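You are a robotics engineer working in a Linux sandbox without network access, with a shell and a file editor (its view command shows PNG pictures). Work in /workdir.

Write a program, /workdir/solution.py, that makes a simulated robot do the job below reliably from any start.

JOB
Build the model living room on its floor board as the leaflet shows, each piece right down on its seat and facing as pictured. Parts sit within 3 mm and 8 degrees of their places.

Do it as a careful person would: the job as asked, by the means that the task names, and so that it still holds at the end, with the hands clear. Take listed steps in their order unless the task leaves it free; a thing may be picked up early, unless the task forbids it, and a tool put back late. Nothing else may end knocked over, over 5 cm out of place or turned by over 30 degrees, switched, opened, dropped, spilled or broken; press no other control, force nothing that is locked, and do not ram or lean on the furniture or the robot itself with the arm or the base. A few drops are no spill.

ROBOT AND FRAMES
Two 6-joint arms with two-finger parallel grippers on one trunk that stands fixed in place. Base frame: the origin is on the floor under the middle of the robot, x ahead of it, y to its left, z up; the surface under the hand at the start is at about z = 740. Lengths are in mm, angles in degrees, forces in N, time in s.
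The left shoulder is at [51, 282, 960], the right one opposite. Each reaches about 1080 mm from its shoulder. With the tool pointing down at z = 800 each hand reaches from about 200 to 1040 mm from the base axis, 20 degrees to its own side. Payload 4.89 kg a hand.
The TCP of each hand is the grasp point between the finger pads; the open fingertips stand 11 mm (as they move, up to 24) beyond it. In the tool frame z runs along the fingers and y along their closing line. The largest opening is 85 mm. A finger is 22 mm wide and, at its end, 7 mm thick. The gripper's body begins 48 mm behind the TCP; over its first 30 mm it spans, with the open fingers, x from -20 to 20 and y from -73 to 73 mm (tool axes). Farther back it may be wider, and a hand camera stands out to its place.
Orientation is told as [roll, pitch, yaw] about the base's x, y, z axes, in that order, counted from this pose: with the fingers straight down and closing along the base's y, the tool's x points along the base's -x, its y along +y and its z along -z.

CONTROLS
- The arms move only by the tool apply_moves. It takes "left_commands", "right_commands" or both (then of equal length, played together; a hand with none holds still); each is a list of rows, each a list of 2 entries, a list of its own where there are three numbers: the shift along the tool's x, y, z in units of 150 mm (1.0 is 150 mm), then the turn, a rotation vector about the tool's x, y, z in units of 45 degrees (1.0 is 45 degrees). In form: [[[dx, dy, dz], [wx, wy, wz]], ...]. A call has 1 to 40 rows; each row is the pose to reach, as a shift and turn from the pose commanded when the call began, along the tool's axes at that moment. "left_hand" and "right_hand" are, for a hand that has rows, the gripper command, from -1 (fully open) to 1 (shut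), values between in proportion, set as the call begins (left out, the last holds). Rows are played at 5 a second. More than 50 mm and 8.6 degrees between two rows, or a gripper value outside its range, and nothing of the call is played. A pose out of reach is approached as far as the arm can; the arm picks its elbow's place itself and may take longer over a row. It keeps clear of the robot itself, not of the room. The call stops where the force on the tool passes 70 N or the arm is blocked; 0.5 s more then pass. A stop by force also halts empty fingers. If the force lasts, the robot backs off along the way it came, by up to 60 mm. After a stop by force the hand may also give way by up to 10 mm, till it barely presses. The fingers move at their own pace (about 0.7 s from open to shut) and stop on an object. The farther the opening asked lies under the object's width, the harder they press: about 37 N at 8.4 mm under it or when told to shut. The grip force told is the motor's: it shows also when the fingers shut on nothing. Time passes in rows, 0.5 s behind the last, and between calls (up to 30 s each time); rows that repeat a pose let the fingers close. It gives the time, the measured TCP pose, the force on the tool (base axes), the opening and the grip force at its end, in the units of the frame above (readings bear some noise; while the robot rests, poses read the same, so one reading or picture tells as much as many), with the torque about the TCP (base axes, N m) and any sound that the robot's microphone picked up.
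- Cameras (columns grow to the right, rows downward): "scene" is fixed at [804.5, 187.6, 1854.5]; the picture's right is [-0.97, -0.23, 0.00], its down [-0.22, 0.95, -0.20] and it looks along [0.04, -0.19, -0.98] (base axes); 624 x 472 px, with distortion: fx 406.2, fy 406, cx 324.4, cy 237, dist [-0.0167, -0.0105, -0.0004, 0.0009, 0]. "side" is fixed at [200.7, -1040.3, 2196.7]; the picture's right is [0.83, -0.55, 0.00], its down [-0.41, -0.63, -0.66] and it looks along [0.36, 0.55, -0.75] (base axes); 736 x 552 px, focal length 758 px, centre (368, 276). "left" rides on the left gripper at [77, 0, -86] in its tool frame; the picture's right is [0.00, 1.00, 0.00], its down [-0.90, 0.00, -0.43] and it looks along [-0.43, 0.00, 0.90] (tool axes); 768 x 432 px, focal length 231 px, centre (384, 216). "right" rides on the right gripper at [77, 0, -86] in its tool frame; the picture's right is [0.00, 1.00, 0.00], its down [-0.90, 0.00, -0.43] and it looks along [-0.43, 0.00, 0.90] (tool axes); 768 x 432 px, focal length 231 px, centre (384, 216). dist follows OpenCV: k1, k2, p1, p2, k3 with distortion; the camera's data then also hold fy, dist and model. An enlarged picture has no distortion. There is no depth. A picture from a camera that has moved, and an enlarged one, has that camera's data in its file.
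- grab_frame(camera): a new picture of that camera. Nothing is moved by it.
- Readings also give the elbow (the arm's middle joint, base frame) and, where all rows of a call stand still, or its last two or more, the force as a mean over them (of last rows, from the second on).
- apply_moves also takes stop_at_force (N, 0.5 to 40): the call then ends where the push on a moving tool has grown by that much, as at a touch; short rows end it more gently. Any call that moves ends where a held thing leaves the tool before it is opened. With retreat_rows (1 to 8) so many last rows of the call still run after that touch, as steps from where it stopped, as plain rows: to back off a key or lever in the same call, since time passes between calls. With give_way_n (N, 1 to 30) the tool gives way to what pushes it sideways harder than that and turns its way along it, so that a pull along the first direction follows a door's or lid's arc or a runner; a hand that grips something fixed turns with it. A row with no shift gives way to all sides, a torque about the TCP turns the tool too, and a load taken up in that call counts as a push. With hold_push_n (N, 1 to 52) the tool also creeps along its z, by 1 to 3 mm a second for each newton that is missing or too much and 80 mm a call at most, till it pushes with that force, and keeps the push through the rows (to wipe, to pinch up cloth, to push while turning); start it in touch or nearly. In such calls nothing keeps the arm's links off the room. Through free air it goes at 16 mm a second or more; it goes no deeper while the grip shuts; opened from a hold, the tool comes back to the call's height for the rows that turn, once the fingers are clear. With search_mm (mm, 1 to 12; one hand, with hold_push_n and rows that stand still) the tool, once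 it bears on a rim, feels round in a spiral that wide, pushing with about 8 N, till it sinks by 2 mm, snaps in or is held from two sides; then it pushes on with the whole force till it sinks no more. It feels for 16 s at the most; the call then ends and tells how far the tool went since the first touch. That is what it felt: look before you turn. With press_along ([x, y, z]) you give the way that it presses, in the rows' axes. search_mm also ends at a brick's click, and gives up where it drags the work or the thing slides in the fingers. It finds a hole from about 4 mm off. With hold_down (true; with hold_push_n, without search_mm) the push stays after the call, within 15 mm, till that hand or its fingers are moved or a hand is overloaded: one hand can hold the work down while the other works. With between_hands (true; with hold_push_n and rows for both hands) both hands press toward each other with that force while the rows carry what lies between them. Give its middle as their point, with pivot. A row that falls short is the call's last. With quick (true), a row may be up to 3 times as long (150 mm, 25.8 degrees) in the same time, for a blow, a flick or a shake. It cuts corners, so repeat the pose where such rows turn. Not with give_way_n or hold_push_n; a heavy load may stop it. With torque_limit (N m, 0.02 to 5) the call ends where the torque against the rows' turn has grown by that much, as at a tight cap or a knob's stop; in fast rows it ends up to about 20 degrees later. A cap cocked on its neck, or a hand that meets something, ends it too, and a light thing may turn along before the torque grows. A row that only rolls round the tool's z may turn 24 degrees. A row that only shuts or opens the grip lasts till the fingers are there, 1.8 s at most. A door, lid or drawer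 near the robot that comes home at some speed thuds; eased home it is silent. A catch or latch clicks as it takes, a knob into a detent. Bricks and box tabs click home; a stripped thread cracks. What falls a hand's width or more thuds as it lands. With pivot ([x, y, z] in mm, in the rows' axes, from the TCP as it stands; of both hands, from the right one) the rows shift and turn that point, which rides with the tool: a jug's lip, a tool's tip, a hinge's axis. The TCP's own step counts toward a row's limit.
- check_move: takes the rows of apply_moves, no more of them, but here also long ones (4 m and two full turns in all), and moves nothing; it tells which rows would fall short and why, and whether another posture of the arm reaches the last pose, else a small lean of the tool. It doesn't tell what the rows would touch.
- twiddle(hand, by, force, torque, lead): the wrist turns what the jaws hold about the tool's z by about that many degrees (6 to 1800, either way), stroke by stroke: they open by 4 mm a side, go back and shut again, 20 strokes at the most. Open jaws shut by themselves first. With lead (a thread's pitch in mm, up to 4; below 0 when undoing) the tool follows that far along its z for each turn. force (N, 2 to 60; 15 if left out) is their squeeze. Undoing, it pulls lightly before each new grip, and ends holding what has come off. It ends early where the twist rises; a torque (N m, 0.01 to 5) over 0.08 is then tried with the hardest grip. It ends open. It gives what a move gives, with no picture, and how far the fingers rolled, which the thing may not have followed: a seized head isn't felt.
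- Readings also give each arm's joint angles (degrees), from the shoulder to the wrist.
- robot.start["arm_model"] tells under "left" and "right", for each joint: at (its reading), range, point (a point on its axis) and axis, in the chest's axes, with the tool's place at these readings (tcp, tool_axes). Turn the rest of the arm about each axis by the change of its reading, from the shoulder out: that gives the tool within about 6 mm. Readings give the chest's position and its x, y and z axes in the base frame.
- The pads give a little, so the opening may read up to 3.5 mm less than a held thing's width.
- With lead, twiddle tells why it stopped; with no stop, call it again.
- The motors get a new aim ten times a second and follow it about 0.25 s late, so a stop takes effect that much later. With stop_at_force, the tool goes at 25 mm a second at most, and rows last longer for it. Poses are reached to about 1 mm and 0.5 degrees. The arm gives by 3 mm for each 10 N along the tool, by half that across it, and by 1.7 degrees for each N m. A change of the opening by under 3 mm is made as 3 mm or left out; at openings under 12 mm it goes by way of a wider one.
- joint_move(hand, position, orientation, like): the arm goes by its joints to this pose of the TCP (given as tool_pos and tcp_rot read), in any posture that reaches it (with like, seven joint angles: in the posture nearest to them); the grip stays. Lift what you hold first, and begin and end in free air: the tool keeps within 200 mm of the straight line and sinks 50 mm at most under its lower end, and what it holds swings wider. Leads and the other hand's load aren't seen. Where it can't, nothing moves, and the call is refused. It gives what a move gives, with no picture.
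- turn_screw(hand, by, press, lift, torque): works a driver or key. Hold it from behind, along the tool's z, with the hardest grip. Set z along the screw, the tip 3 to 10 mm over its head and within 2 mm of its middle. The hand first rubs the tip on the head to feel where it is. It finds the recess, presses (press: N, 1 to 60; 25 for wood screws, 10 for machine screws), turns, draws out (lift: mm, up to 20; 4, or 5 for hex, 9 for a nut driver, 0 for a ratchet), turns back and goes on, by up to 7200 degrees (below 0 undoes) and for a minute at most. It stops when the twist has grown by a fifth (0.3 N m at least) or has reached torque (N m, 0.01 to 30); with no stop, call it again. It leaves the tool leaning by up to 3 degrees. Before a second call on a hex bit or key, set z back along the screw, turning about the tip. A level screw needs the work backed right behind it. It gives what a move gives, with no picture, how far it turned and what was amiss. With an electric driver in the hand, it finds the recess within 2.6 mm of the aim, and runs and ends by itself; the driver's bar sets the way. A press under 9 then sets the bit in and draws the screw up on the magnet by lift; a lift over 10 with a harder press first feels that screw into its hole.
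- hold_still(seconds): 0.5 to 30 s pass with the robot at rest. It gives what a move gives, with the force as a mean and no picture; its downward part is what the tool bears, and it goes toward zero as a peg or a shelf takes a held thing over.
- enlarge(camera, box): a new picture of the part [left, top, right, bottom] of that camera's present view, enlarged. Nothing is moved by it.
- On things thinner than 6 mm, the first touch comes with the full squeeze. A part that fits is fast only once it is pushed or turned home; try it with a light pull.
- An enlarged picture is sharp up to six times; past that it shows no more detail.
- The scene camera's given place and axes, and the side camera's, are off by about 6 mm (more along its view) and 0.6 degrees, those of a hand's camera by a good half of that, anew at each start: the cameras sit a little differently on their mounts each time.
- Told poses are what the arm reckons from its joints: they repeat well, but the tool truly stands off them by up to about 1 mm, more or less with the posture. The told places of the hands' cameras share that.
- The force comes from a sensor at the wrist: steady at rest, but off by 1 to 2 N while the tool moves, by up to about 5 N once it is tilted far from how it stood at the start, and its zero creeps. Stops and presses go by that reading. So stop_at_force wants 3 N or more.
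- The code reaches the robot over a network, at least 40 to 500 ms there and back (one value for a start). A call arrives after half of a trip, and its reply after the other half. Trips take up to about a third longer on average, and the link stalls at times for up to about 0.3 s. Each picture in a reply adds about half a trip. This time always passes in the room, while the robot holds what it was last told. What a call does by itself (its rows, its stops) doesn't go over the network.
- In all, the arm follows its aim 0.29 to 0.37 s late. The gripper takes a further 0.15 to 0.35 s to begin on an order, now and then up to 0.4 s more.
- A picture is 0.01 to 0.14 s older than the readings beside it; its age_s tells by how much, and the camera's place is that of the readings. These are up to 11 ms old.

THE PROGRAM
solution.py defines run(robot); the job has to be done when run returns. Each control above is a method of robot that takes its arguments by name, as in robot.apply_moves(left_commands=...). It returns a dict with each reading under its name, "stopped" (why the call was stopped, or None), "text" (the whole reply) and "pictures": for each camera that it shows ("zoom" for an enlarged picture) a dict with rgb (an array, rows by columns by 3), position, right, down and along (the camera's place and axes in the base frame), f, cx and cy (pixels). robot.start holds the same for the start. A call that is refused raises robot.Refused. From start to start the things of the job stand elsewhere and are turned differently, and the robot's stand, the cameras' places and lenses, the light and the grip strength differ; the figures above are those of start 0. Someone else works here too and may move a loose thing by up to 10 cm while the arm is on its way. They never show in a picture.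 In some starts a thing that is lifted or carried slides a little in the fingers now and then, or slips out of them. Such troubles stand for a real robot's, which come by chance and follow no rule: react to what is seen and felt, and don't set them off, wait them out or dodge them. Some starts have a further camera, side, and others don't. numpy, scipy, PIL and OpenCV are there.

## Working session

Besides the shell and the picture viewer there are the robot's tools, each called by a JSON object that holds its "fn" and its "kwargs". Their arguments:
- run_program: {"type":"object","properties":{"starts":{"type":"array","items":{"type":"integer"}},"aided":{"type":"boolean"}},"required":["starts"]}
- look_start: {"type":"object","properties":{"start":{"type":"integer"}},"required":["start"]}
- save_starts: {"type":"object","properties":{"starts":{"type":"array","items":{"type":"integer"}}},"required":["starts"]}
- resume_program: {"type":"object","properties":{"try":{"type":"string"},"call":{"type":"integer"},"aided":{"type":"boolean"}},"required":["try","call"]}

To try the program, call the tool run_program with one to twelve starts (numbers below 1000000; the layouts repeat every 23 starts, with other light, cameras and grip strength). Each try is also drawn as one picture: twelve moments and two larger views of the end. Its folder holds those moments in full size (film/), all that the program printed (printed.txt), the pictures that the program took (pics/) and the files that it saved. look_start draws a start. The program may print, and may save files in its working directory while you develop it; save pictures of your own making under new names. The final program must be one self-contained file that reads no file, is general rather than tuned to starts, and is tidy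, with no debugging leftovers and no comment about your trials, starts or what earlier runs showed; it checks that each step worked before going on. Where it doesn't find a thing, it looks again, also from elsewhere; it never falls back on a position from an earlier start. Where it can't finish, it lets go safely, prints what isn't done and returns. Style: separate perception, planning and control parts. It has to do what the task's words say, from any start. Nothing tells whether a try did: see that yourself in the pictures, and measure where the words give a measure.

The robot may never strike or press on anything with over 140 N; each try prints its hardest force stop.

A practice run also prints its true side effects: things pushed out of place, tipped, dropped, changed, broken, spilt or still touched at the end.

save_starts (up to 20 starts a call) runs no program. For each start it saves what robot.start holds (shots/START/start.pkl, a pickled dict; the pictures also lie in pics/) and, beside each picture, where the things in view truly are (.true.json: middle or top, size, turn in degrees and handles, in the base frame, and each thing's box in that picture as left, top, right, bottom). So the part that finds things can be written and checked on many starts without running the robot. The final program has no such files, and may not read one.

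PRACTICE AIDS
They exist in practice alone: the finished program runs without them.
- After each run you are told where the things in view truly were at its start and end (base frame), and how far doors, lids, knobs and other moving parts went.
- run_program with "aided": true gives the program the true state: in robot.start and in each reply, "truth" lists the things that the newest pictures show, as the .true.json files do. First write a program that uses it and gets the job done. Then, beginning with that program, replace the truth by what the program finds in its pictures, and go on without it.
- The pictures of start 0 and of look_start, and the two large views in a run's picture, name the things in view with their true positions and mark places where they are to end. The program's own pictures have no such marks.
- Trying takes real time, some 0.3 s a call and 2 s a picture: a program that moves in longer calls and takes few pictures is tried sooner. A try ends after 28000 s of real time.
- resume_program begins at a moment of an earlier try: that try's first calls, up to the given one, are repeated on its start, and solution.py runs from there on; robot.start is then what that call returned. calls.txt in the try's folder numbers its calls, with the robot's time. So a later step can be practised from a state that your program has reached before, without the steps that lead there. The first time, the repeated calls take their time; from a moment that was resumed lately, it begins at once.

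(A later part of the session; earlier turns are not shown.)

```bash
cd /workdir && cat src/p3_robot.py src/p4a_view.py
```

```text
# ======================================================================================
# The robot's model
# ======================================================================================

HANDS = {"left": 1.0, "right": -1.0}
TOOL_DOWN = pose(axes=np.diag([-1.0, 1.0, -1.0]))
CAMERA_MOUNT = shift(76.85, 0, -85.8) @ turn(Y, -25.5) @ turn(Z, 90)
FULL_GAP = 85.0
UPPER_ARM, FOREARM, WRIST_OFFSET, WRIST_LINK, TOOL_LENGTH = 425.0, 392.0, 134.0, 100.0, 242.0
JOINT_RANGE = np.array([(-60, 60), (-60, 108), (0, 155), (-60, 267), (14, 166), (-172, 172)])

Posture = namedtuple("Posture", "joints slack links")


def shoulder(hand):
    return np.array([60.0, 420.0 * HANDS[hand], 960.0])


def from_shoulders(points):
    return np.array([np.linalg.norm((points - shoulder(hand))[:, :2], axis=1) for hand in HANDS])


def nearer_hand(point):
    return "left" if point[1] > 0 else "right"


def solve_arm(hand, tools):
    """Inverse kinematics, elbow up, for one tool pose or an array of them.

    slack is how much farther the arm could stretch; links are points from elbow to wrist.
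    """
    side = HANDS[hand]
    tool_x, tool_z = tools[..., :3, 0], tools[..., :3, 2]
    wrist = tools[..., :3, 3] - TOOL_LENGTH * tool_z - shoulder(hand)
    radius = np.maximum(np.hypot(wrist[..., 0], wrist[..., 1]), WRIST_OFFSET)
    pan = np.arctan2(wrist[..., 1], wrist[..., 0]) + np.arcsin(side * WRIST_OFFSET / radius)
    ahead = np.stack([np.cos(pan), np.sin(pan), 0 * pan], axis=-1)
    across = np.cross(Z, ahead)
    link = unit(np.cross(tool_z, across))
    end = wrist - WRIST_LINK * link
    out, up = np.vecdot(end, ahead), end[..., 2]
    span = np.hypot(out, up)
    elbow = np.arccos(np.clip(
        (span ** 2 - UPPER_ARM ** 2 - FOREARM ** 2) / (2 * UPPER_ARM * FOREARM), -1, 1))
    lift = np.arctan2(out, up) - np.arctan2(FOREARM * np.sin(elbow),
                                            UPPER_ARM + FOREARM * np.cos(elbow))
    joints = [-side * pan, lift, elbow,
              lift + elbow + np.arctan2(link[..., 2], np.vecdot(link, ahead)),
              np.pi / 2 + side * np.arcsin(np.clip(np.vecdot(tool_z, across), -1, 1)),
              -side * np.arctan2(np.vecdot(np.cross(tool_x, link), tool_z),
                                 -np.vecdot(link, tool_x))]
    bend = UPPER_ARM * (np.sin(lift)[..., None] * ahead + np.cos(lift)[..., None] * Z)
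    links = np.stack([bend, end + side * WRIST_OFFSET * across, end, wrist], axis=-2)
    return Posture(np.degrees(np.stack(joints, axis=-1)), UPPER_ARM + FOREARM - span,
                   links + shoulder(hand))


def tool_at(hand, joints):
    """Forward kinematics."""
    side = HANDS[hand]
    pan, lift, elbow, pitch, bend, roll = joints
    return (pose(shoulder(hand)) @ turn(Z, -side * pan) @ turn(Y, lift) @ shift(z=UPPER_ARM)
            @ turn(Y, elbow) @ shift(0, -side * WRIST_OFFSET, FOREARM) @ turn(Y, -pitch)
            @ shift(WRIST_LINK) @ turn(X, side * (bend - 90)) @ TOOL_DOWN
            @ turn(Z, -side * roll) @ shift(z=TOOL_LENGTH))


def in_reach(posture, slack=0.8):
    inside = (posture.joints >= JOINT_RANGE[:, 0]) & (posture.joints <= JOINT_RANGE[:, 1])
    return inside.all(axis=-1) & (posture.slack >= slack)


def fingertip(gap):
    """How far the fingertips stand beyond the TCP: they swing on a parallelogram."""
    return np.sqrt(57.15 ** 2 - (gap / 2 - 5) ** 2) - 32.5


def hand_boxes(gap, wider=None):
    """The hand as boxes (low, high) in the tool frame, swept from one opening to a wider one."""
    wider = gap if wider is None else wider
    inner, outer, tip, back = gap / 2, wider / 2, fingertip(gap), fingertip(wider)
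    finger = np.array([[(-11, inner, back - 40), (11, outer + 7, tip)],
                       [(-8, inner + 7, back - 40), (8, outer + 14, tip - 7)],
                       [(-18, inner + 2, back - 60), (18, outer + 32, tip - 39)],
                       [(-20, inner / 2, -95), (20, 70, tip - 58)]])
    other = finger[:, ::-1] * [-1, -1, 1]
    other[..., 2] = finger[..., 2]
    body = [[(-20, -38, -95), (20, 38, -63)], [(-40, -40, -292), (40, 40, -93)],
            [(-58, -18, -126), (-20, 18, -82)], [(35, -6, -128), (70, 6, -100)],
            [(62, -16, -120), (101, 16, -80)]]
    return np.concatenate([finger, other, body])


@functools.cache
def hand_solids(gap):
    """The fingers and the palm in the tool frame, as the hand's own camera sees them."""
    tip, solids = fingertip(gap), [block(42, 76, (-95, -63))]
    for side in (-1, 1):
        face = side * gap / 2
        knuckle, heel = (face + side * 8.2, tip - 45), (face + side * 26, tip - 51)
        solids += [block(22, (face, face + side * 7), (tip - 38, tip)),
                   block(15, (face + side * 6, face + side * 14), (tip - 42, tip - 6))]
        for ends, width in (((knuckle, (side * 13.2, -77)), 19.5), ((knuckle, heel), 11),
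                            ((heel, (side * 61, tip - 94)), 15)):
            pins = [rod((-width, y, z), (width, y, z), 6.5).corners for y, z in ends]
            solids.append(Solid(np.vstack(pins)))
    return solids



OPEN_PADS = Part("finger pads", [block(22, (side * a, side * b), (-26.5, 11))
                                 for side in (-1, 1) for a, b in ((42.7, 44.25), (44.25, 49.35))])

# ======================================================================================
# Perception: pictures
# ======================================================================================

# Rows: brightness (played down, as it follows the shading), red-green and yellow-blue.
OPPONENT = np.array([[0.17, 0.17, 0.17], [1.0, -1.0, 0.0], [0.5, 0.5, -1.0]], np.float32)


def told_pose(picture):
    """The camera's pose as given with a picture."""
    axes = np.stack([picture["right"], picture["down"], picture["along"]], axis=1)
    left, _, right = np.linalg.svd(axes)
    return pose(picture["position"], left @ right)


def sample(image, pixels):
    """The image's values at pixel positions, interpolated."""
    count = pixels.size // 2
    at = np.zeros((count // 256 + 1, 256, 2), np.float32)
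    at.reshape(-1, 2)[:count] = pixels.reshape(-1, 2) - 0.5
    values = cv2.remap(image, at, None, cv2.INTER_LINEAR, borderMode=cv2.BORDER_REPLICATE)
    return values.reshape(at.size // 2, -1)[:count].reshape(pixels.shape[:-1] + image.shape[2:])


def lens_matrix(picture):
    return np.array([[picture["f"], 0, picture["cx"] - 0.5],
                     [0, picture.get("fy", picture["f"]), picture["cy"] - 0.5], [0, 0, 1]])


def mosaic(whole, tiles, scale):
    """One large picture without distortion from a whole view and enlarged parts of it."""
    out = {key: scale * whole[key] for key in ("f", "cx", "cy")}
    size = tuple(int(scale * n) for n in whole["rgb"].shape[1::-1])
    maps = cv2.initUndistortRectifyMap(lens_matrix(whole), np.array(whole.get("dist", [0.0] * 5)),
                                       None, lens_matrix(out), size, cv2.CV_32FC1)
    ground = cv2.remap(np.float32(whole["rgb"]), *maps, cv2.INTER_CUBIC).clip(0)
    total, weights = 1e-3 * ground, np.full(ground.shape[:2], 1e-3, np.float32)
    for tile in tiles:
        warp = (lens_matrix(out) @ np.linalg.inv(lens_matrix(tile)))[:2]
        fades = [np.clip(np.minimum(np.arange(n), np.arange(n)[::-1]) / 20, 0, 1)
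                 for n in tile["rgb"].shape[:2]]
        weight = cv2.warpAffine(np.float32(np.outer(*fades)), warp, size)
        rgb = cv2.warpAffine(np.float32(tile["rgb"]), warp, size)
        gain = np.median((ground[weight > 0.9] + 1) / (rgb[weight > 0.9] + 1), axis=0)
        total += rgb * gain * weight[..., None]
        weights += weight
    return dict(out, rgb=total / weights[..., None])


def hidden_by(bodies, eye, points):
    """Which points lie behind any of the (solids, pose) bodies."""
    hidden = np.zeros(len(points), bool)
    rays = unit(points - eye)
    for solids, frame in bodies:
        back = inverse(frame)
        middles = apply(frame, [solid.middle for solid in solids]) - eye
        nearest = np.sum(middles ** 2, axis=1) - (rays @ middles.T).max(axis=0, initial=0) ** 2
        for solid, miss in zip(solids, nearest):
            if miss < (solid.radius + 2) ** 2:
                hidden |= solid.hides(apply(back, eye), apply(back, points), grown=0.8)
    return hidden


class View:
    """A picture with its camera's pose and the parts of the robot that block the sight."""

    def __init__(self, picture, camera, screens=()):
        self.rgb = np.asarray(picture["rgb"], np.float32)
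        self.focal, self.centre = picture["f"], np.array([picture["cx"], picture["cy"]])
        self.size = np.array(self.rgb.shape[1::-1])
        self.camera, self.screens = camera, list(screens)
        self._smooth, self._slopes, self._likeness = {}, {}, {}

    @property
    def eye(self):
        return self.camera[:3, 3]

    def moved_to(self, camera):
        """The same picture, as if taken from another pose and with nothing in the way."""
        return View(dict(rgb=self.rgb, f=self.focal, cx=self.centre[0], cy=self.centre[1]), camera)

    def balance(self, table_points):
        """Scales the colours so that the table, seen at most of these points, is grey 100."""
        if len(table_points) < 60:
            return
        pixels = self.project(table_points)
        colours = np.log(sample(cv2.blur(self.rgb, (5, 5)), pixels) + 1)
        light = colours.mean(axis=1)
        tints = colours - light[:, None]
        plain = np.abs(tints).max(axis=1) <= max(0.13, np.percentile(np.abs(tints).max(axis=1), 30))
        cast = np.median(tints[plain], axis=0)
        bare = 1 / (1 + (np.linalg.norm(tints - cast, axis=1) / 0.03) ** 4)
        low, high = pixels.min(axis=0), pixels.max(axis=0) + 1

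        def terms(at):
            u, v = np.moveaxis(np.clip(2 * (at - low) / (high - low) - 1, -1, 1), -1, 0)
            return np.stack([u ** 0, u, v, u * u, u * v, v * v], axis=-1)

        rows, level = terms(pixels), np.median(light[plain])
        shape = np.zeros(6)
        for scale in (0.4, 0.2, 0.1, 0.1):
            weighted = rows.T * bare / (1 + ((light - level - rows @ shape) / scale) ** 2) ** 2
            shape = np.linalg.solve(weighted @ rows + np.eye(6), weighted @ (light - level))
        grid = np.dstack(np.meshgrid(*[(np.arange(32) + 0.5) * n / 32 for n in self.size]))
        gain = 100 * np.exp(-(level + np.clip(terms(grid) @ shape, -0.5, 0.4))[..., None] - cast)
        self.rgb = self.rgb * cv2.resize(gain.astype(np.float32), tuple(self.size))
        self._smooth, self._slopes, self._likeness = {}, {}, {}

    def project(self, points, offsets=None):
        """The points' pixels; with offsets, one row of them for each offset."""
        local = np.moveaxis((points - self.eye) @ self.camera[:3, :3], -1, 0)
        if offsets is not None:
            local = np.float32(local[:, None]) + np.float32(offsets @ self.camera[:3, :3]).T[..., None]
        scale = float(self.focal) / np.maximum(local[2], 1.0)
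        return np.stack([local[k] * scale + float(self.centre[k]) for k in (0, 1)], axis=-1)

    def pixel_size(self, points):
        return np.maximum((points - self.eye) @ self.camera[:3, 2], 1.0) / self.focal

    def rays(self, pixels):
        """Directions in the camera's own axes, one unit long along its view."""
        return np.c_[(pixels - self.centre) / self.focal, np.ones(len(pixels))]

    def contains(self, points, border=3):
        pixels = self.project(points)
        return ((pixels > border) & (pixels < self.size - border)).all(axis=-1)

    def sees(self, points, others=()):
        """Which points are in the picture and not behind the robot or the other bodies."""
        return self.contains(points) & ~hidden_by([*self.screens, *others], self.eye, points)

    def smooth(self, blur):
        if blur not in self._smooth:
            self._smooth[blur] = cv2.GaussianBlur(self.rgb @ OPPONENT.T, (0, 0), blur)
        return self._smooth[blur]

    def slopes(self, blur):
        """Edge directions as doubled angles, with a length near 1 at any distinct edge."""
        if blur not in self._slopes:
            image = cv2.GaussianBlur(np.log(self.rgb + 25) @ OPPONENT.T, (0, 0), blur)
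            du, dv = (cv2.Sobel(image, cv2.CV_32F, *order, scale=blur / 8)
                      for order in ((1, 0), (0, 1)))
            uu, vv, uv = (du * du).sum(2), (dv * dv).sum(2), (du * dv).sum(2)
            width = 2 * int(np.ceil(2 * blur)) + 1
            peak = cv2.dilate(uu + vv, np.ones((width, width), np.uint8))
            scale = np.sqrt((uu + vv + 1e-4) * (peak + 1e-4))
            self._slopes[blur] = np.dstack([uu - vv, 2 * uv]) / scale[..., None]
        return self._slopes[blur]

    def likeness(self, paint):
        """How much each pixel looks like a paint, from 0 to 1."""
        if paint not in self._likeness:
            bright, red, yellow = cv2.split(self.smooth(1.0))
            bright = bright / OPPONENT[0].sum() + 8
            self._likeness[paint] = PAINTS[paint].likeness(bright, red / bright, yellow / bright)
        return self._likeness[paint]


# ======================================================================================
# Perception: fitting a part's model to pictures
# ======================================================================================

Fit = namedtuple("Fit", "pose support seen")


def outline(part, frame, view, spacing, others=()):
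    """Points on the part's visible contours and creases and their directions, in its frame."""
    points, directions = part.outline(apply(inverse(frame), view.eye), spacing)
    seen = view.sees(apply(frame, points), others)
    return points[seen], directions[seen]


def picture_normals(view, points, directions):
    pixels = view.project(points)
    run = unit(view.project(points + 0.5 * directions) - pixels)
    return pixels, np.stack([-run[..., 1], run[..., 0]], axis=-1)


def nearest_edges(view, pixels, normals, reach, stretch):
    """How many pixels along each normal the likeliest edge lies, and how distinct it is.

    An edge has to run on evenly for a stretch to each side, which tells it from speckles.
    """
    stride = max(0.5, reach / 12)
    steps = np.arange(-np.ceil(reach / stride) - 2, np.ceil(reach / stride) + 3) * stride
    lines = pixels[:, None] + steps[:, None] * normals[:, None]
    sideways = (normals[:, ::-1] * [1, -1])[:, None]
    profiles = sample(view.smooth(0.8 if stride < 1 else 1.5),
                      lines + np.linspace(-stretch, stretch, 5)[:, None, None, None] * sideways)
    changes = (profiles[:, :, 2:] - profiles[:, :, :-2]) / (2 * stride)
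    change = changes.mean(axis=0)
    slope = np.linalg.norm(change, axis=2)
    even = np.clip(3 * np.vecdot(changes, change).min(axis=0) / (slope ** 2 + 1e-6), 0.02, 1)[:, 1:-1]
    before, middle, after = slope[:, :-2], slope[:, 1:-1], slope[:, 2:]
    steps = steps[2:-2]
    peaks = middle * ((middle >= before) & (middle > after))
    best = (np.arange(len(pixels)), (peaks * even * np.exp(-1.5 * (steps / reach) ** 2)).argmax(1))
< truncated lines 312-352 >
...e / 2, stage / 4):
                misfit = (offsets - rows @ step) / np.maximum(noise, scale)
                weight = distinct / (1 + misfit ** 2) ** 2 * spacing / (12 * noise ** 2)
                step = np.linalg.solve((rows.T * weight) @ rows + np.eye(6),
                                       (rows.T * weight) @ offsets - state)
            state += step
            frame = motion(basis @ state, pivot) @ start
    on_edge = (np.abs(offsets - rows @ step) < 0.3 + 0.7 * size) & (distinct > 0.25)
    return Fit(frame, on_edge.mean(), spacing * len(on_edge))


def refit(part, guess, view, spread, **options):
    """Fits a part that is expected at the guess: a fit farther off has to be clearly better."""
    near, far = (fit_part(part, guess, [view], spread, reach=reach, **options) for reach in (1.3, 3.5))
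    return far if far.support > near.support + 0.08 else near



# ======================================================================================
# Perception: looking for a part
# ======================================================================================

Sighting = namedtuple("Sighting", "pose quality share")
POSSIBLE, LIKELY, SURE = 0.25, 0.55, 0.64


def thinned(count, *arrays):
    keep = np.linspace(0, len(arrays[0]) - 1, min(count, len(arrays[0]))).astype(int)
    return [array[keep] for array in arrays]


def facing_skin(part, eye):
    """Points on the part's surface that face the eye, and their paints."""
    facing = np.vecdot(unit(eye - part.skin), part.skin_normals) > 0.2
    facing[facing] = part.shows(eye, part.skin[facing])
    return part.skin[facing], part.skin_paints[facing]


@functools.cache
def aspect(part, direction):
    """A few outline and surface points of the part as it shows from a rough direction."""
    eye = part.middle + 700 * unit(direction)
    return (*thinned(80, *part.outline(eye, part.radius / 16)), *thinned(36, *facing_skin(part, eye)))


def colour_match(view, pixels, paints):
    return sum(sample(view.likeness(paint), pixels[..., paints == paint, :]).sum(axis=-1)
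               for paint in set(paints)) / max(len(paints), 1)


def resemblance(part, frame, offsets, view, play, screened=False):
    """For each offset of the pose, how well edges (within some play) and colours match."""
    eye = apply(inverse(frame), view.eye)
    points, directions, skin, paints = aspect(part, tuple(np.round(7 * unit(eye - part.middle))))
    points, skin = apply(frame, points), apply(frame, skin)
    u, v = picture_normals(view, points, directions @ frame[:3, :3].T)[1].T
    wanted = np.c_[u * u - v * v, 2 * u * v]
    if screened:
        wanted *= view.sees(points)[:, None]
    blur = 2.0 ** np.clip(np.round(np.log2(play / view.pixel_size(frame[:3, 3]))), 0, 3)
    slopes = sample(view.slopes(blur), view.project(points, offsets))
    edges = np.einsum("npk,pk->np", slopes, np.float32(wanted)).clip(0).mean(axis=1)
    return edges * (0.15 + colour_match(view, view.project(skin, offsets), paints))


def lattice(radius, step, axes=(X, Y)):
    steps = np.arange(-(radius // step), radius // step + 1) * step
    return np.array(list(itertools.product(steps, repeat=len(axes)))) @ np.array(axes)


def best_nearby(part, frames, offsets, view, play, screened=False):
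    """The best of the poses, each tried at all offsets, with its score."""
    scores = np.array([resemblance(part, frame, offsets, view, play, screened) for frame in frames])
    frame, offset = np.unravel_index(scores.argmax(), scores.shape)
    return pose(offsets[offset]) @ frames[frame], scores.max()


def judge(part, fit, view, others=(), lenience=0.0):
    """How well edges and colours bear a fit out, and how much of the part is in sight.

    lenience, from 0 to 1, is how far wrong colours are put down to shade or glare.
    """
    skin, paints = facing_skin(part, apply(inverse(fit.pose), view.eye))
    skin = apply(fit.pose, skin)
    seen = view.sees(skin, others)
    colour = colour_match(view, view.project(skin[seen]), paints[seen])
    quality = fit.support * (lenience + (1 - lenience) * colour)
    return Sighting(fit.pose, quality, seen.sum() / max(len(seen), 1))


def settle(part, guess, view, others=(), reach=4.0, lenience=0.0):
    """Fits a part that is at rest; one that is thought to lie level stays so."""
    flat = part.lies_level(guess)
    height, lean = (0.3, 0.05) if flat else (1, 1.5)
    spread = (reach, reach, height, lean, lean, 0.05 if part.spins(guess) else 6)
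    fit = fit_part(part, guess, [view], spread, reach=reach, others=others)
    sighting = judge(part, fit, view, others, lenience)
    return sighting._replace(pose=level(guess, fit.pose)) if flat else sighting


def rough_places(part, rest, view, ground, others):
    """The likeliest poses, best first, of a part that rests in one way on the ground points."""
    core = apply(rest, part.core)
    rest, cores = shift(*-core[:2]) @ rest, ground + core[2] * Z
    pixels = view.project(cores, np.array([0 * X, X, -X, Y, -Y]) * part.size.min() / 4)
    like = sample(np.max([view.likeness(paint) for paint in part.paints], axis=0), pixels)
    like = np.mean(like > 0.6, axis=0) > 0.5
    like[like] = view.sees(cores[like], others)
    spots = ground[like]
    patches = np.floor(spots[:, :2] / 120) @ [1000, 1]
    sweep = 1 if part.spins(rest) else 360 / part.turns if upright(rest) else 360
    headings = np.arange(0, sweep, np.clip(330 / part.radius, 2, 12))
    turned, found = np.array([turn(Z, angle) @ rest for angle in headings]), []
    for patch_number in np.unique(patches):
        cells = spots[patches == patch_number]
        if len(cells) > part.radius / 12:
            centre, play = cells.mean(axis=0), max(2, part.radius / 40)
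            found.append(best_nearby(part, pose(centre) @ turned, cells - centre, view, play))
    return sorted(found, key=lambda place: -place[1])


def inside_of(bodies, points, depth):
    """Which points lie deeper than that in any of the (solids, pose) bodies."""
    inside = np.zeros(len(points), bool)
    for solids, frame in bodies:
        local = apply(inverse(frame), points)
        for solid in solids:
            near = np.linalg.norm(local - solid.middle, axis=1) < solid.radius
            inside[near] |= solid.distance(local[near]) < -depth
    return inside


def clashes(part, frame, others):
    """Whether the part, in this pose, would reach into another body."""
    return inside_of(others, apply(frame, part.skin), 2.5).mean() > 0.04


def search(part, rests, view, ground, others=()):
    """The sightings, best first, of a part that rests somewhere on the ground points."""
    places = [place for rest in rests for place in rough_places(part, rest, view, ground, others)]
    places.sort(key=lambda place: -place[1])
    sightings = []
    for frame, score in places[:4 + len(rests)]:
        if score > 0.6 * places[0][1]:
            middle, step = apply(frame, part.middle), np.clip(100 / part.radius, 1, 4)
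            frames = [turn(Z, k * step, middle) @ frame for k in range(-3, 4)]
            frame = best_nearby(part, frames, lattice(6 + part.radius / 20, 1.5), view, 1.2)[0]
            sightings.append(settle(part, frame, view, others))
    return sorted((sighting for sighting in sightings if sighting.quality > POSSIBLE
                   and sighting.share > 0.4 and not clashes(part, sighting.pose, others)),
                  key=lambda sighting: -sighting.quality * sighting.share ** 0.3)


def front_match(part, frame, view, others=()):
    """How well the picture correlates with the marks on the front; None: they aren't in sight."""
    if not (part.front and part.front[0].faces(apply(inverse(frame), view.eye))):
        return None
    body = part.solids[0]
    grid = body.middle + lattice(part.radius, part.radius / 70, (X, Z))
    grid = grid.reshape(round(len(grid) ** 0.5), -1, 3)
    pattern = np.zeros(grid.shape[:2], np.float32)
    for mark in part.front:
        points = grid + Y * (mark.middle - body.middle)
        pattern[mark.distance(points) < 0] = mark.contrast
    points, seen = apply(frame, points), body.distance(grid) < -4
    seen[seen] = view.sees(points[seen], others)
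    if seen[pattern != 0].mean() < 0.4:
        return None

    def detail(image):
        fine, coarse = (cv2.GaussianBlur(image * seen, (0, 0), blur)[seen]
                        / cv2.GaussianBlur(np.float32(seen), (0, 0), blur)[seen]
                        for blur in (1.2, 9))
        return fine - coarse

    light = detail(np.log(sample(view.smooth(0.8)[..., 0], view.project(points)) + 8))
    pattern = detail(pattern)
    return np.mean(pattern * light) / np.sqrt(np.mean(pattern ** 2) * (np.mean(light ** 2) + 1e-4))


def socket_match(part, frame, view, others=()):
    """How much of the socket's rim, lengthwise and across, lies on edges; None: out of sight."""
    if not (part.socket and part.socket.faces(apply(inverse(frame), view.eye))):
        return None
    points, directions = along_edges(part.socket.border, 0.6)
    points, lengthwise = apply(frame, points), np.abs(directions[:, 0]) > 0.7
    if view.sees(points, others).mean() < 0.8:
        return None
    _, offsets, distinct, _ = edge_equations(view, points, directions @ frame[:3, :3].T, 0, 1.6)
    on_edge = distinct * (np.abs(offsets) < 1.6)
    return min(on_edge[lengthwise].mean(), on_edge[~lengthwise].mean())


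def right_way_round(part, sighting, views, others=()):
    """Of the poses in which a part's outline is much the same, the sighting that its marks, or
    else its shape, bear out best, and whether that settles where its front is."""
    def evidence(frame):
        matches = [match(part, frame, view, others)
                   for match in (front_match, socket_match) for view in views]
        return sum(m - 0.27 for m in matches if m is not None) + 0.22 * upright(frame)

    frames = [sighting.pose @ twin for twin in part.twins]
    if not part.marks:
        turned = [find_near(part, frame, views[0], others, [6]) for frame in frames[1:]]
        return max([sighting, *turned], key=lambda other: other.quality), True
    scores = np.array([evidence(frame) for frame in frames])
    clear = np.diff(np.sort(scores))[-1] > 0.09 or not part.front
    if scores.argmax() > 0:
        sighting = settle(part, frames[scores.argmax()], views[0], others, 2.5, 0.7)
    return sighting, clear


def find_near(part, guess, view, others=(), radii=(9, 24), lenience=0.7):
    """The sighting of a resting part that is thought to be close to a pose."""
    middle, step = apply(guess, part.middle), np.clip(100 / part.radius, 1, 4)
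    best = settle(part, guess, view, others, 2.5, lenience)
    for radius in radii:
        angles = np.arange(-(radius // 3), radius // 3 + 1) * step
        if part.turns > 2 and upright(guess):
            angles = np.arange(-180, 180, 15) / part.turns
        frames = [guess] if part.spins(guess) else [turn(Z, a, middle) @ guess for a in angles]
        nearby = best_nearby(part, frames, lattice(radius, 1.5), view, 1.2)[0]
        best = max(best, settle(part, nearby, view, others, 2.5, lenience),
                   key=lambda sighting: sighting.quality)
        if best.quality > 0.8:
            break
    return best


def coloured_places(part, points, views, others):
    """Those of the points where, by its colours in all views, the part's core may be."""
    points = points[~inside_of(others, points, 0)]
    offsets = np.vstack([0 * X, np.eye(3), -np.eye(3)]) * part.size.min() / 4
    likes, seen = [], 0
    for view in views:
        paints = np.max([view.likeness(paint) for paint in part.paints], axis=0)
        shown = view.sees(points, others)
        likes.append(np.where(shown, sample(paints, view.project(points, offsets)).mean(axis=0), 0.5))
        seen = seen + shown
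    like = np.prod(likes, axis=0) * (seen > 1)
    return points[np.argsort(-like)[:np.clip(np.sum(like > 0.4 * like.max()), 30, 400)]]


def find_tumbled(part, guess, points, views, others=()):
    """The sighting, in views from several sides, of a part that lies anyhow at one of the points."""
    def placed(frame, offsets, play):
        scores = np.prod([0.03 + resemblance(part, frame, offsets, view, play) for view in views], 0)
        return scores.max(), pose(offsets[scores.argmax()]) @ frame

    def improved(frame, step):
        angle, middle = np.degrees(1.5 * step / part.radius), apply(frame, part.middle)
        return max((placed(motion(np.r_[0, 0, 0, angle * axis], middle) @ frame,
                           lattice(step, step, np.eye(3)), step)
                    for axis in (0 * X, X, Y, Z, -X, -Y, -Z)), key=lambda found: found[0])

    def best_of(found, count):
        return [frame for _, frame in sorted(found, key=lambda found: -found[0])[:count]]

    places = coloured_places(part, points, views, others)
    centre, step = places.mean(axis=0), max(part.radius / 14, 3)
    turns = [pose(axes=axes) for axes in Rotation.random(2400 // (part.turns or 8), 0).as_matrix()]
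    turns += [turn(Z, angle) @ rest for rest in [guess, *part.rests()] for angle in range(0, 360, 8)]
    found = [placed(pose(centre, frame[:3, :3]) @ pose(-part.core), places - centre, step)
             for frame in turns]
    for count, share in ((60, 1), (50, 1), (40, 1), (24, 0.5), (16, 0.5), (12, 0.25)):
        found = [improved(frame, share * step) for frame in best_of(found, count)]
    sightings = []
    for frame in [guess, *best_of(found, 8)]:
        fit = fit_part(part, frame, views, (3, 3, 3, 5, 5, 5), others=others)
        _, quality, share = zip(*(judge(part, fit, view, others, 0.5) for view in views))
        fair = max(share) > 0.4 and not clashes(part, fit.pose, others)
        sightings.append(Sighting(fit.pose, fair * np.mean(quality), np.mean(share)))
    return max(sightings, key=lambda sighting: sighting.quality * sighting.share ** 0.3)


def find_held(part, guess, pinch, view, others=()):
    """The fit of a part that is held at the pinch frame and may have slid between the pads."""
    def fit_from(start):
        return refit(part, start, view, (1.2, 0.5, 1.2, 1.2, 2, 1.5), axes=pinch[:3, :3],
                     others=others, pivot=pinch[:3, 3])

    fit = fit_from(guess)
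    if fit.support < 0.8:
        step = np.clip(150 / part.radius, 1, 4)
        frames = [turn(pinch[:3, 1], k * step, pinch[:3, 3]) @ guess for k in range(-12, 13)]
        offsets = lattice(18, 2, (pinch[:3, 0], pinch[:3, 2]))
        slid = fit_from(best_nearby(part, frames, offsets, view, 1.5, screened=True)[0])
        fit = max(fit, fit_from(fit.pose), key=lambda other: other.support)
        qualities = [judge(part, other, view, others, 0.3).quality for other in (fit, slid)]
        if (slid.support > fit.support + 0.08 and qualities[1] > qualities[0]
                and slid.seen > 0.5 * fit.seen):
            fit = slid
    return fit
```

```bash
cd /workdir && sed -n 190,250p src/p4a_view.py && cat src/p4b_room.py
```

```text
                      lines + np.linspace(-stretch, stretch, 5)[:, None, None, None] * sideways)
    changes = (profiles[:, :, 2:] - profiles[:, :, :-2]) / (2 * stride)
    change = changes.mean(axis=0)
    slope = np.linalg.norm(change, axis=2)
    even = np.clip(3 * np.vecdot(changes, change).min(axis=0) / (slope ** 2 + 1e-6), 0.02, 1)[:, 1:-1]
    before, middle, after = slope[:, :-2], slope[:, 1:-1], slope[:, 2:]
    steps = steps[2:-2]
    peaks = middle * ((middle >= before) & (middle > after))
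    best = (np.arange(len(pixels)), (peaks * even * np.exp(-1.5 * (steps / reach) ** 2)).argmax(1))
    bend = np.maximum(2 * middle[best] - before[best] - after[best], 1e-6)
    offsets = steps[best[1]] + stride * np.clip((after[best] - before[best]) / (2 * bend), -1, 1)
    return offsets, even[best] * peaks[best] ** 2 / (peaks[best] ** 2 + 1.2 ** 2)


def edge_equations(view, points, directions, pivot, reach):
    """Per point: how a small motion about the pivot moves it across its edge, the way (mm) to
    the edge in the picture, that edge's distinctness, and the size of a pixel there."""
    pixels, normals = picture_normals(view, points, directions)
    size = view.pixel_size(points)
    offsets, distinct = nearest_edges(view, pixels, normals, max(2.5, reach / np.median(size)),
                                      np.clip(1.5 / np.median(size), 3, 6))
    depthwise = -np.vecdot(normals, view.rays(pixels)[:, :2])
    across = np.c_[normals, depthwise] @ view.camera[:3, :3].T
    rows = np.c_[across, np.radians(np.cross(points - pivot, across))]
    return rows, offsets * size, distinct, size


def fit_part(part, start, views, spread, axes=np.eye(3), reach=3.0, others=(), pivot=None):
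    """Moves the model till its edges lie on the pictures' edges.

    spread tells how far the pose may be off along and about the given axes. In the result,
    support is the share of the outline that lies on edges and seen is the outline's length.
    """
    basis = np.kron(np.eye(2), axes) * spread
    hinge = part.middle if pivot is None else apply(inverse(start), pivot)
    pivot, state, frame = apply(start, hinge), np.zeros(6), start
    spacing = np.clip(part.radius / 30, 0.8, 2.5)
    for stage in (reach, reach / 2, min(reach / 3, 0.8)):
        outlines = [(view, *outline(part, frame, view, spacing, others)) for view in views]
        outlines = [entry for entry in outlines if len(entry[1]) >= 10]
        if not outlines:
            return Fit(frame, 0.0, 0.0)
        for _ in range(3):
            equations = [edge_equations(view, apply(frame, points), directions @ frame[:3, :3].T,
                                        apply(frame, hinge), stage)
                         for view, points, directions in outlines]
            rows, offsets, distinct, size = (np.concatenate(e) for e in zip(*equations))
            rows, noise = rows @ basis, 0.1 + 0.4 * size
            step = np.zeros(6)
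            for scale in (stage, stage / 2, stage / 4):
                misfit = (offsets - rows @ step) / np.maximum(noise, scale)
                weight = distinct / (1 + misfit ** 2) ** 2 * spacing / (12 * noise ** 2)
                step = np.linalg.solve((rows.T * weight) @ rows + np.eye(6),
                                       (rows.T * weight) @ offsets - state)
            state += step
            frame = motion(basis @ state, pivot) @ start
    on_edge = (np.abs(offsets - rows @ step) < 0.3 + 0.7 * size) & (distinct > 0.25)
    return Fit(frame, on_edge.mean(), spacing * len(on_edge))


def refit(part, guess, view, spread, **options):


# ======================================================================================
# Perception: the room and the cameras
# ======================================================================================

TABLE_HEIGHT = 740.0
TABLE_AROUND_BOARD = np.array([400.0, 580.0])


class Piece:
    """One thing in the room: its pose (None: not known) and the seat that it has been put on."""

    def __init__(self, part):
        self.part, self.pose, self.seat = part, None, None
        self.last_pose, self.searches, self.attempts, self.failed_grasps = None, 0, 0, []

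    def lose(self):
        if self.pose is not None:
            self.last_pose, self.pose, self.searches = self.pose, None, 0

    @property
    def middle(self):
        return apply(self.pose, self.part.middle)

    @property
    def corners(self):
        return apply(self.pose, self.part.hull.corners)


class Room:
    """What is known of the board, the leaflet and the pieces."""

    def __init__(self):
        self.board, self.leaflet = Piece(BOARD), Piece(LEAFLET)
        self.pieces = [Piece(seat.part) for step in STEPS for seat in step]

    @property
    def table(self):
        return TABLE_HEIGHT if self.board.pose is None else self.board.pose[2, 3]

    def things(self, but=None):
        return [thing for thing in (self.board, self.leaflet, *self.pieces)
                if thing.pose is not None and thing is not but]

    def blinds(self, but=None):
        """The bodies that may hide a thing, lowered a little so as not to hide what is on them."""
        return [(thing.part.solids, shift(z=-1.5) @ thing.pose) for thing in self.things(but)]

    def over_board(self, points, margin=0.0):
        local = apply(inverse(self.board.pose), points)[..., :2]
        return (np.abs(local) < BOARD.size[:2] / 2 + margin).all(axis=-1)

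    def ground(self, step, margin=0.0):
        """Points all over the board's floor and the table, up to a margin from its edges."""
        centre = (800, 0, self.table) if self.board.pose is None else self.board.pose[:3, 3]
        points = lattice(TABLE_AROUND_BOARD.max(), step)
        points = points[(np.abs(points[:, :2]) <= TABLE_AROUND_BOARD - margin).all(axis=1)] + centre
        if self.board.pose is not None:
            points[self.over_board(points), 2] += BOARD_HEIGHT
        return points

    def space_around(self, part, frame):
        """Points where a part may have come to rest that was in this pose."""
        radius, step = 50 + part.radius / 2, max(4, part.radius / 12)
        points = apply(frame, part.core) + lattice(radius, step, np.eye(3))
        return points[points[:, 2] > self.table + 3]

    def laid_level(self, part, frame):
        """The pose flat on the table or the board, if the part is all but in it; else the frame."""
        middle, normals = apply(frame, part.middle), part.hull.planes[:, :3] @ frame[:3, :3].T
        flat = swing(normals[normals[:, 2].argmin()], -Z, middle) @ frame
        floor = self.table + BOARD_HEIGHT * self.over_board(middle)
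        flat = shift(z=floor - apply(flat, part.hull.corners)[:, 2].min()) @ flat
        return flat if np.abs(apply(flat - frame, part.hull.corners)).max() < 2.5 else frame

    def bare_table(self, view):
        points = self.ground(18)
        points = points[points[:, 2] < self.table + 1]
        return points[view.sees(points, self.blinds())]

    def loose(self):
        return [piece for piece in self.pieces if piece.pose is not None and piece.seat is None]

    def lost(self):
        """The pieces whose places aren't known, the large ones first."""
        return sorted((piece for piece in self.pieces if piece.pose is None),
                      key=lambda piece: -piece.part.radius)

    def on_seat(self, seat):
        return next((piece for piece in self.pieces if piece.seat is seat), None)

    def seat_pose(self, seat):
        return next(thing.pose for thing in self.things() if thing.part is seat.on) @ seat.pose


def nearest_like(part, target, frame):
    """Of the poses that are as good as the target, the one that is turned most like the frame."""
    local = target[:3, :3].T @ frame[:3, :3]
    angle = heading((local[0, 0] + local[1, 1], local[1, 0] - local[0, 1]))
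    if part.turns:
        angle = np.round(angle * part.turns / 360) * 360 / part.turns
    return target @ turn(Z, angle)


def fit_board(room, view, radius):
    """The board's pose as it shows in a view whose camera may be off by some radius."""
    frames = [turn(Z, angle, room.board.middle) @ room.board.pose for angle in (-1.5, 0, 1.5)]
    offsets = np.vstack([lattice(radius, 3) + k * radius / 3 * Z for k in range(-2, 3)])
    frame = best_nearby(BOARD, frames, offsets, view, 3.0, screened=True)[0]
    for reach in (7.0, 2.5):
        fit = fit_part(BOARD, frame, [view], (6, 6, 6, 0.5, 0.5, 1), reach=reach,
                       others=room.blinds(room.board))
        frame = fit.pose
    return fit


def find_leaflet(room, view):
    """The pose behind the board in which the leaflet's margin is lighter than all round it."""
    def border(grown):
        x, low, high = 212 + grown, 3 - grown, 307 + grown
        corners = [(-x, 0, high), (-x, 0, low), (x, 0, low), (x, 0, high), (-x, 0, high)]
        return np.vstack([np.linspace(a, b, 18)[1:-1] for a, b in itertools.pairwise(corners)])

    def contrast(frame, offsets):
        inside, outside = (sample(light, view.project(apply(frame @ LEAFLET_PLANE, border(grown)),
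                                                      offsets)) for grown in (-4, 5))
        return np.tanh((inside - outside) / 0.4).mean(axis=1)

    light, frame = np.log(view.smooth(1.5)[..., 0] + 1), room.board.pose @ shift(220) @ turn(Z, -90)
    for offsets, angles in ((lattice(180, 4), range(-20, 21, 2)), (lattice(8, 1), (-1, 0, 1))):
        scores = np.array([contrast(frame @ turn(Z, angle), offsets) for angle in angles])
        angle, offset = np.unravel_index(scores.argmax(), scores.shape)
        frame = pose(offsets[offset]) @ frame @ turn(Z, angles[angle])
    return frame


def board_correction(room, view):
    """The small shift that takes things from where a hand's view shows them to the board's frame."""
    fit = fit_part(BOARD, room.board.pose, [view], (0.7, 0.7, 0.7, 0.01, 0.01, 0.01), reach=2.5,
                   others=room.blinds(room.board))
    trusted = fit.support > 0.5 and fit.seen > 150
    return room.board.pose @ inverse(fit.pose) if trusted else np.eye(4)


class Eyes:
    """Takes pictures and makes views of them, with the errors of the cameras taken out."""

    def __init__(self, robot, room):
        self.robot, self.room = robot, room
        self.lenses = robot.start["pictures"]
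        self.mount_error = {camera: np.eye(4) for camera in self.lenses}
        self.arm_error = {hand: np.zeros(3) for hand in HANDS}

    def enlarged(self, camera, box):
        return self.robot.enlarge(camera=camera, box=[float(n) for n in box])["pictures"]["zoom"]

    def overview(self, camera):
        """A sharp view of the whole table from a fixed camera."""
        whole = self.robot.grab_frame(camera=camera)["pictures"][camera]
        place = told_pose(whole) @ self.mount_error[camera]
        rough = View(whole, place)
        pixels = rough.project(self.room.ground(40) + 40 * Z).clip(0, rough.size)
        low, high, size = pixels.min(axis=0), pixels.max(axis=0), rough.size / 2.7
        counts = np.ceil((high - low - 0.06 * size) / (0.94 * size)).astype(int).clip(1)
        corners = [np.linspace(low[k], high[k] - size[k], counts[k]).clip(0, rough.size[k] - size[k])
                   for k in (0, 1)]
        tiles = [self.enlarged(camera, np.r_[at, at + size]) for at in itertools.product(*corners)]
        view = View(mosaic(whole, tiles, 2.5), place)
        view.balance(self.room.bare_table(view))
        return view

    def align(self, camera, view):
        """Corrects a fixed camera's pose by how the board shows in its view; gives that view."""
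        fit = fit_board(self.room, view, 30)
        if fit.support > 0.5:
            true = self.room.board.pose @ inverse(fit.pose) @ view.camera
            self.mount_error[camera] = self.mount_error[camera] @ inverse(view.camera) @ true
            view.camera = true
        return view

    def from_hand(self, arm, picture):
        told = pose(self.arm_error[arm.hand]) @ told_pose(picture)
        arm.stands_at(told @ inverse(CAMERA_MOUNT))
        return View(picture, told @ self.mount_error[arm.hand],
                    [(hand_solids(round(arm.gap)), arm.tool)])

    def middling(self, arm):
        """The middle of a hand camera's view, with the fingertips in it."""
        size = np.array(self.lenses[arm.hand]["rgb"].shape[1::-1])
        return self.from_hand(arm, self.enlarged(arm.hand, np.r_[0.18 * size, 0.82 * size]))

    def wide(self, arm):
        view = self.from_hand(arm, self.robot.grab_frame(camera=arm.hand)["pictures"][arm.hand])
        view.balance(self.room.bare_table(view))
        return view

    def close(self, arm, wide, points, margin):
        """The part of a hand camera's wide view that shows the points and a margin, enlarged."""
        pixels = wide.project(points, margin * np.vstack([np.eye(3), -np.eye(3)]))
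        pixels = pixels.reshape(-1, 2).clip(0, wide.size)
        low, high = pixels.min(axis=0), pixels.max(axis=0)
        half = wide.size * np.clip(((high - low) / wide.size).max(), 0.25, 1) / 2
        if half[0] > 0.4 * wide.size[0]:
            return wide
        middle = np.clip((low + high) / 2, half, wide.size - half)
        view = self.from_hand(arm, self.enlarged(arm.hand, np.r_[middle - half, middle + half]))
        grid = (lattice(0.45, 0.05)[:, :2] + 0.5) * view.size
        in_wide = (grid - view.centre) * wide.focal / view.focal + wide.centre
        view.rgb *= np.median((sample(wide.rgb, in_wide) + 1) / (sample(view.rgb, grid) + 1), axis=0)
        return view

    def calibrate(self, shots):
        """Finds the errors of the hands' cameras, and the board, from (hand, view, board fit)s."""
        corners = lattice(100, 100) + BOARD_HEIGHT * Z
        start, hands = self.room.board.pose, list(HANDS)
        pinned = {}

        def unpack(values):
            return ({hand: motion(values[6 * k:6 * k + 6]) for k, hand in enumerate(hands)},
                    {hand: HANDS[hand] * values[12:15] / 2 for hand in hands},
                    start @ pose(values[15:18]) @ turn(Z, values[18]))

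        def misfit(values):
            mounts, arms, board = unpack(values)
            rows = [values[:15] * np.r_[np.tile([0.1, 0.1, 0.05, 1, 1, 1], 2), [0.2] * 3]]
            for hand, view, fit in shots:
                camera = pose(arms[hand]) @ view.camera @ mounts[hand]
                rows.append(apply(camera @ inverse(view.camera) @ fit.pose - board, corners).ravel())
            rows += [6 * apply(CAMERA_MOUNT @ mounts[hand], tcp) for hand, tcp in pinned.items()]
            return np.concatenate(rows)

        values = least_squares(misfit, np.zeros(19), loss="soft_l1").x
        for hand, error in unpack(values)[0].items():
            mount = CAMERA_MOUNT @ error
            views = [view.moved_to(mount) for owner, view, _ in shots if owner == hand]
            pads = max((fit_part(OPEN_PADS, shift(z=z), views, (2, 2, 3, 0.02, 0.02, 0.02), reach=2)
                        for z in (0, -2.5, 2.5, -5, 5)), key=lambda fit: fit.support)
            if pads.support > 0.55:
                pinned[hand] = apply(inverse(mount), pads.pose[:3, 3])
        mounts, self.arm_error, self.room.board.pose = unpack(least_squares(misfit, values).x)
        self.mount_error.update(mounts)


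def recheck(room, view, pieces):
    """Corrects the loose pieces by a view; those it should show and doesn't are lost or unseated."""
    for piece in pieces:
        if piece.pose is None or not view.contains(piece.corners).all():
            continue
        others = room.blinds(piece)
        sighting = settle(piece.part, piece.pose, view, others, lenience=0.3)
        if sighting.share < 0.7:
            continue
        if piece.seat is not None:
            piece.seat = piece.seat if sighting.quality > POSSIBLE else None
            continue
        if sighting.quality < LIKELY:
            sighting = find_near(piece.part, piece.pose, view, others, [9], 0.3)
        if sighting.quality < POSSIBLE:
            piece.lose()
        elif sighting.quality > LIKELY:
            piece.pose = sighting.pose
```

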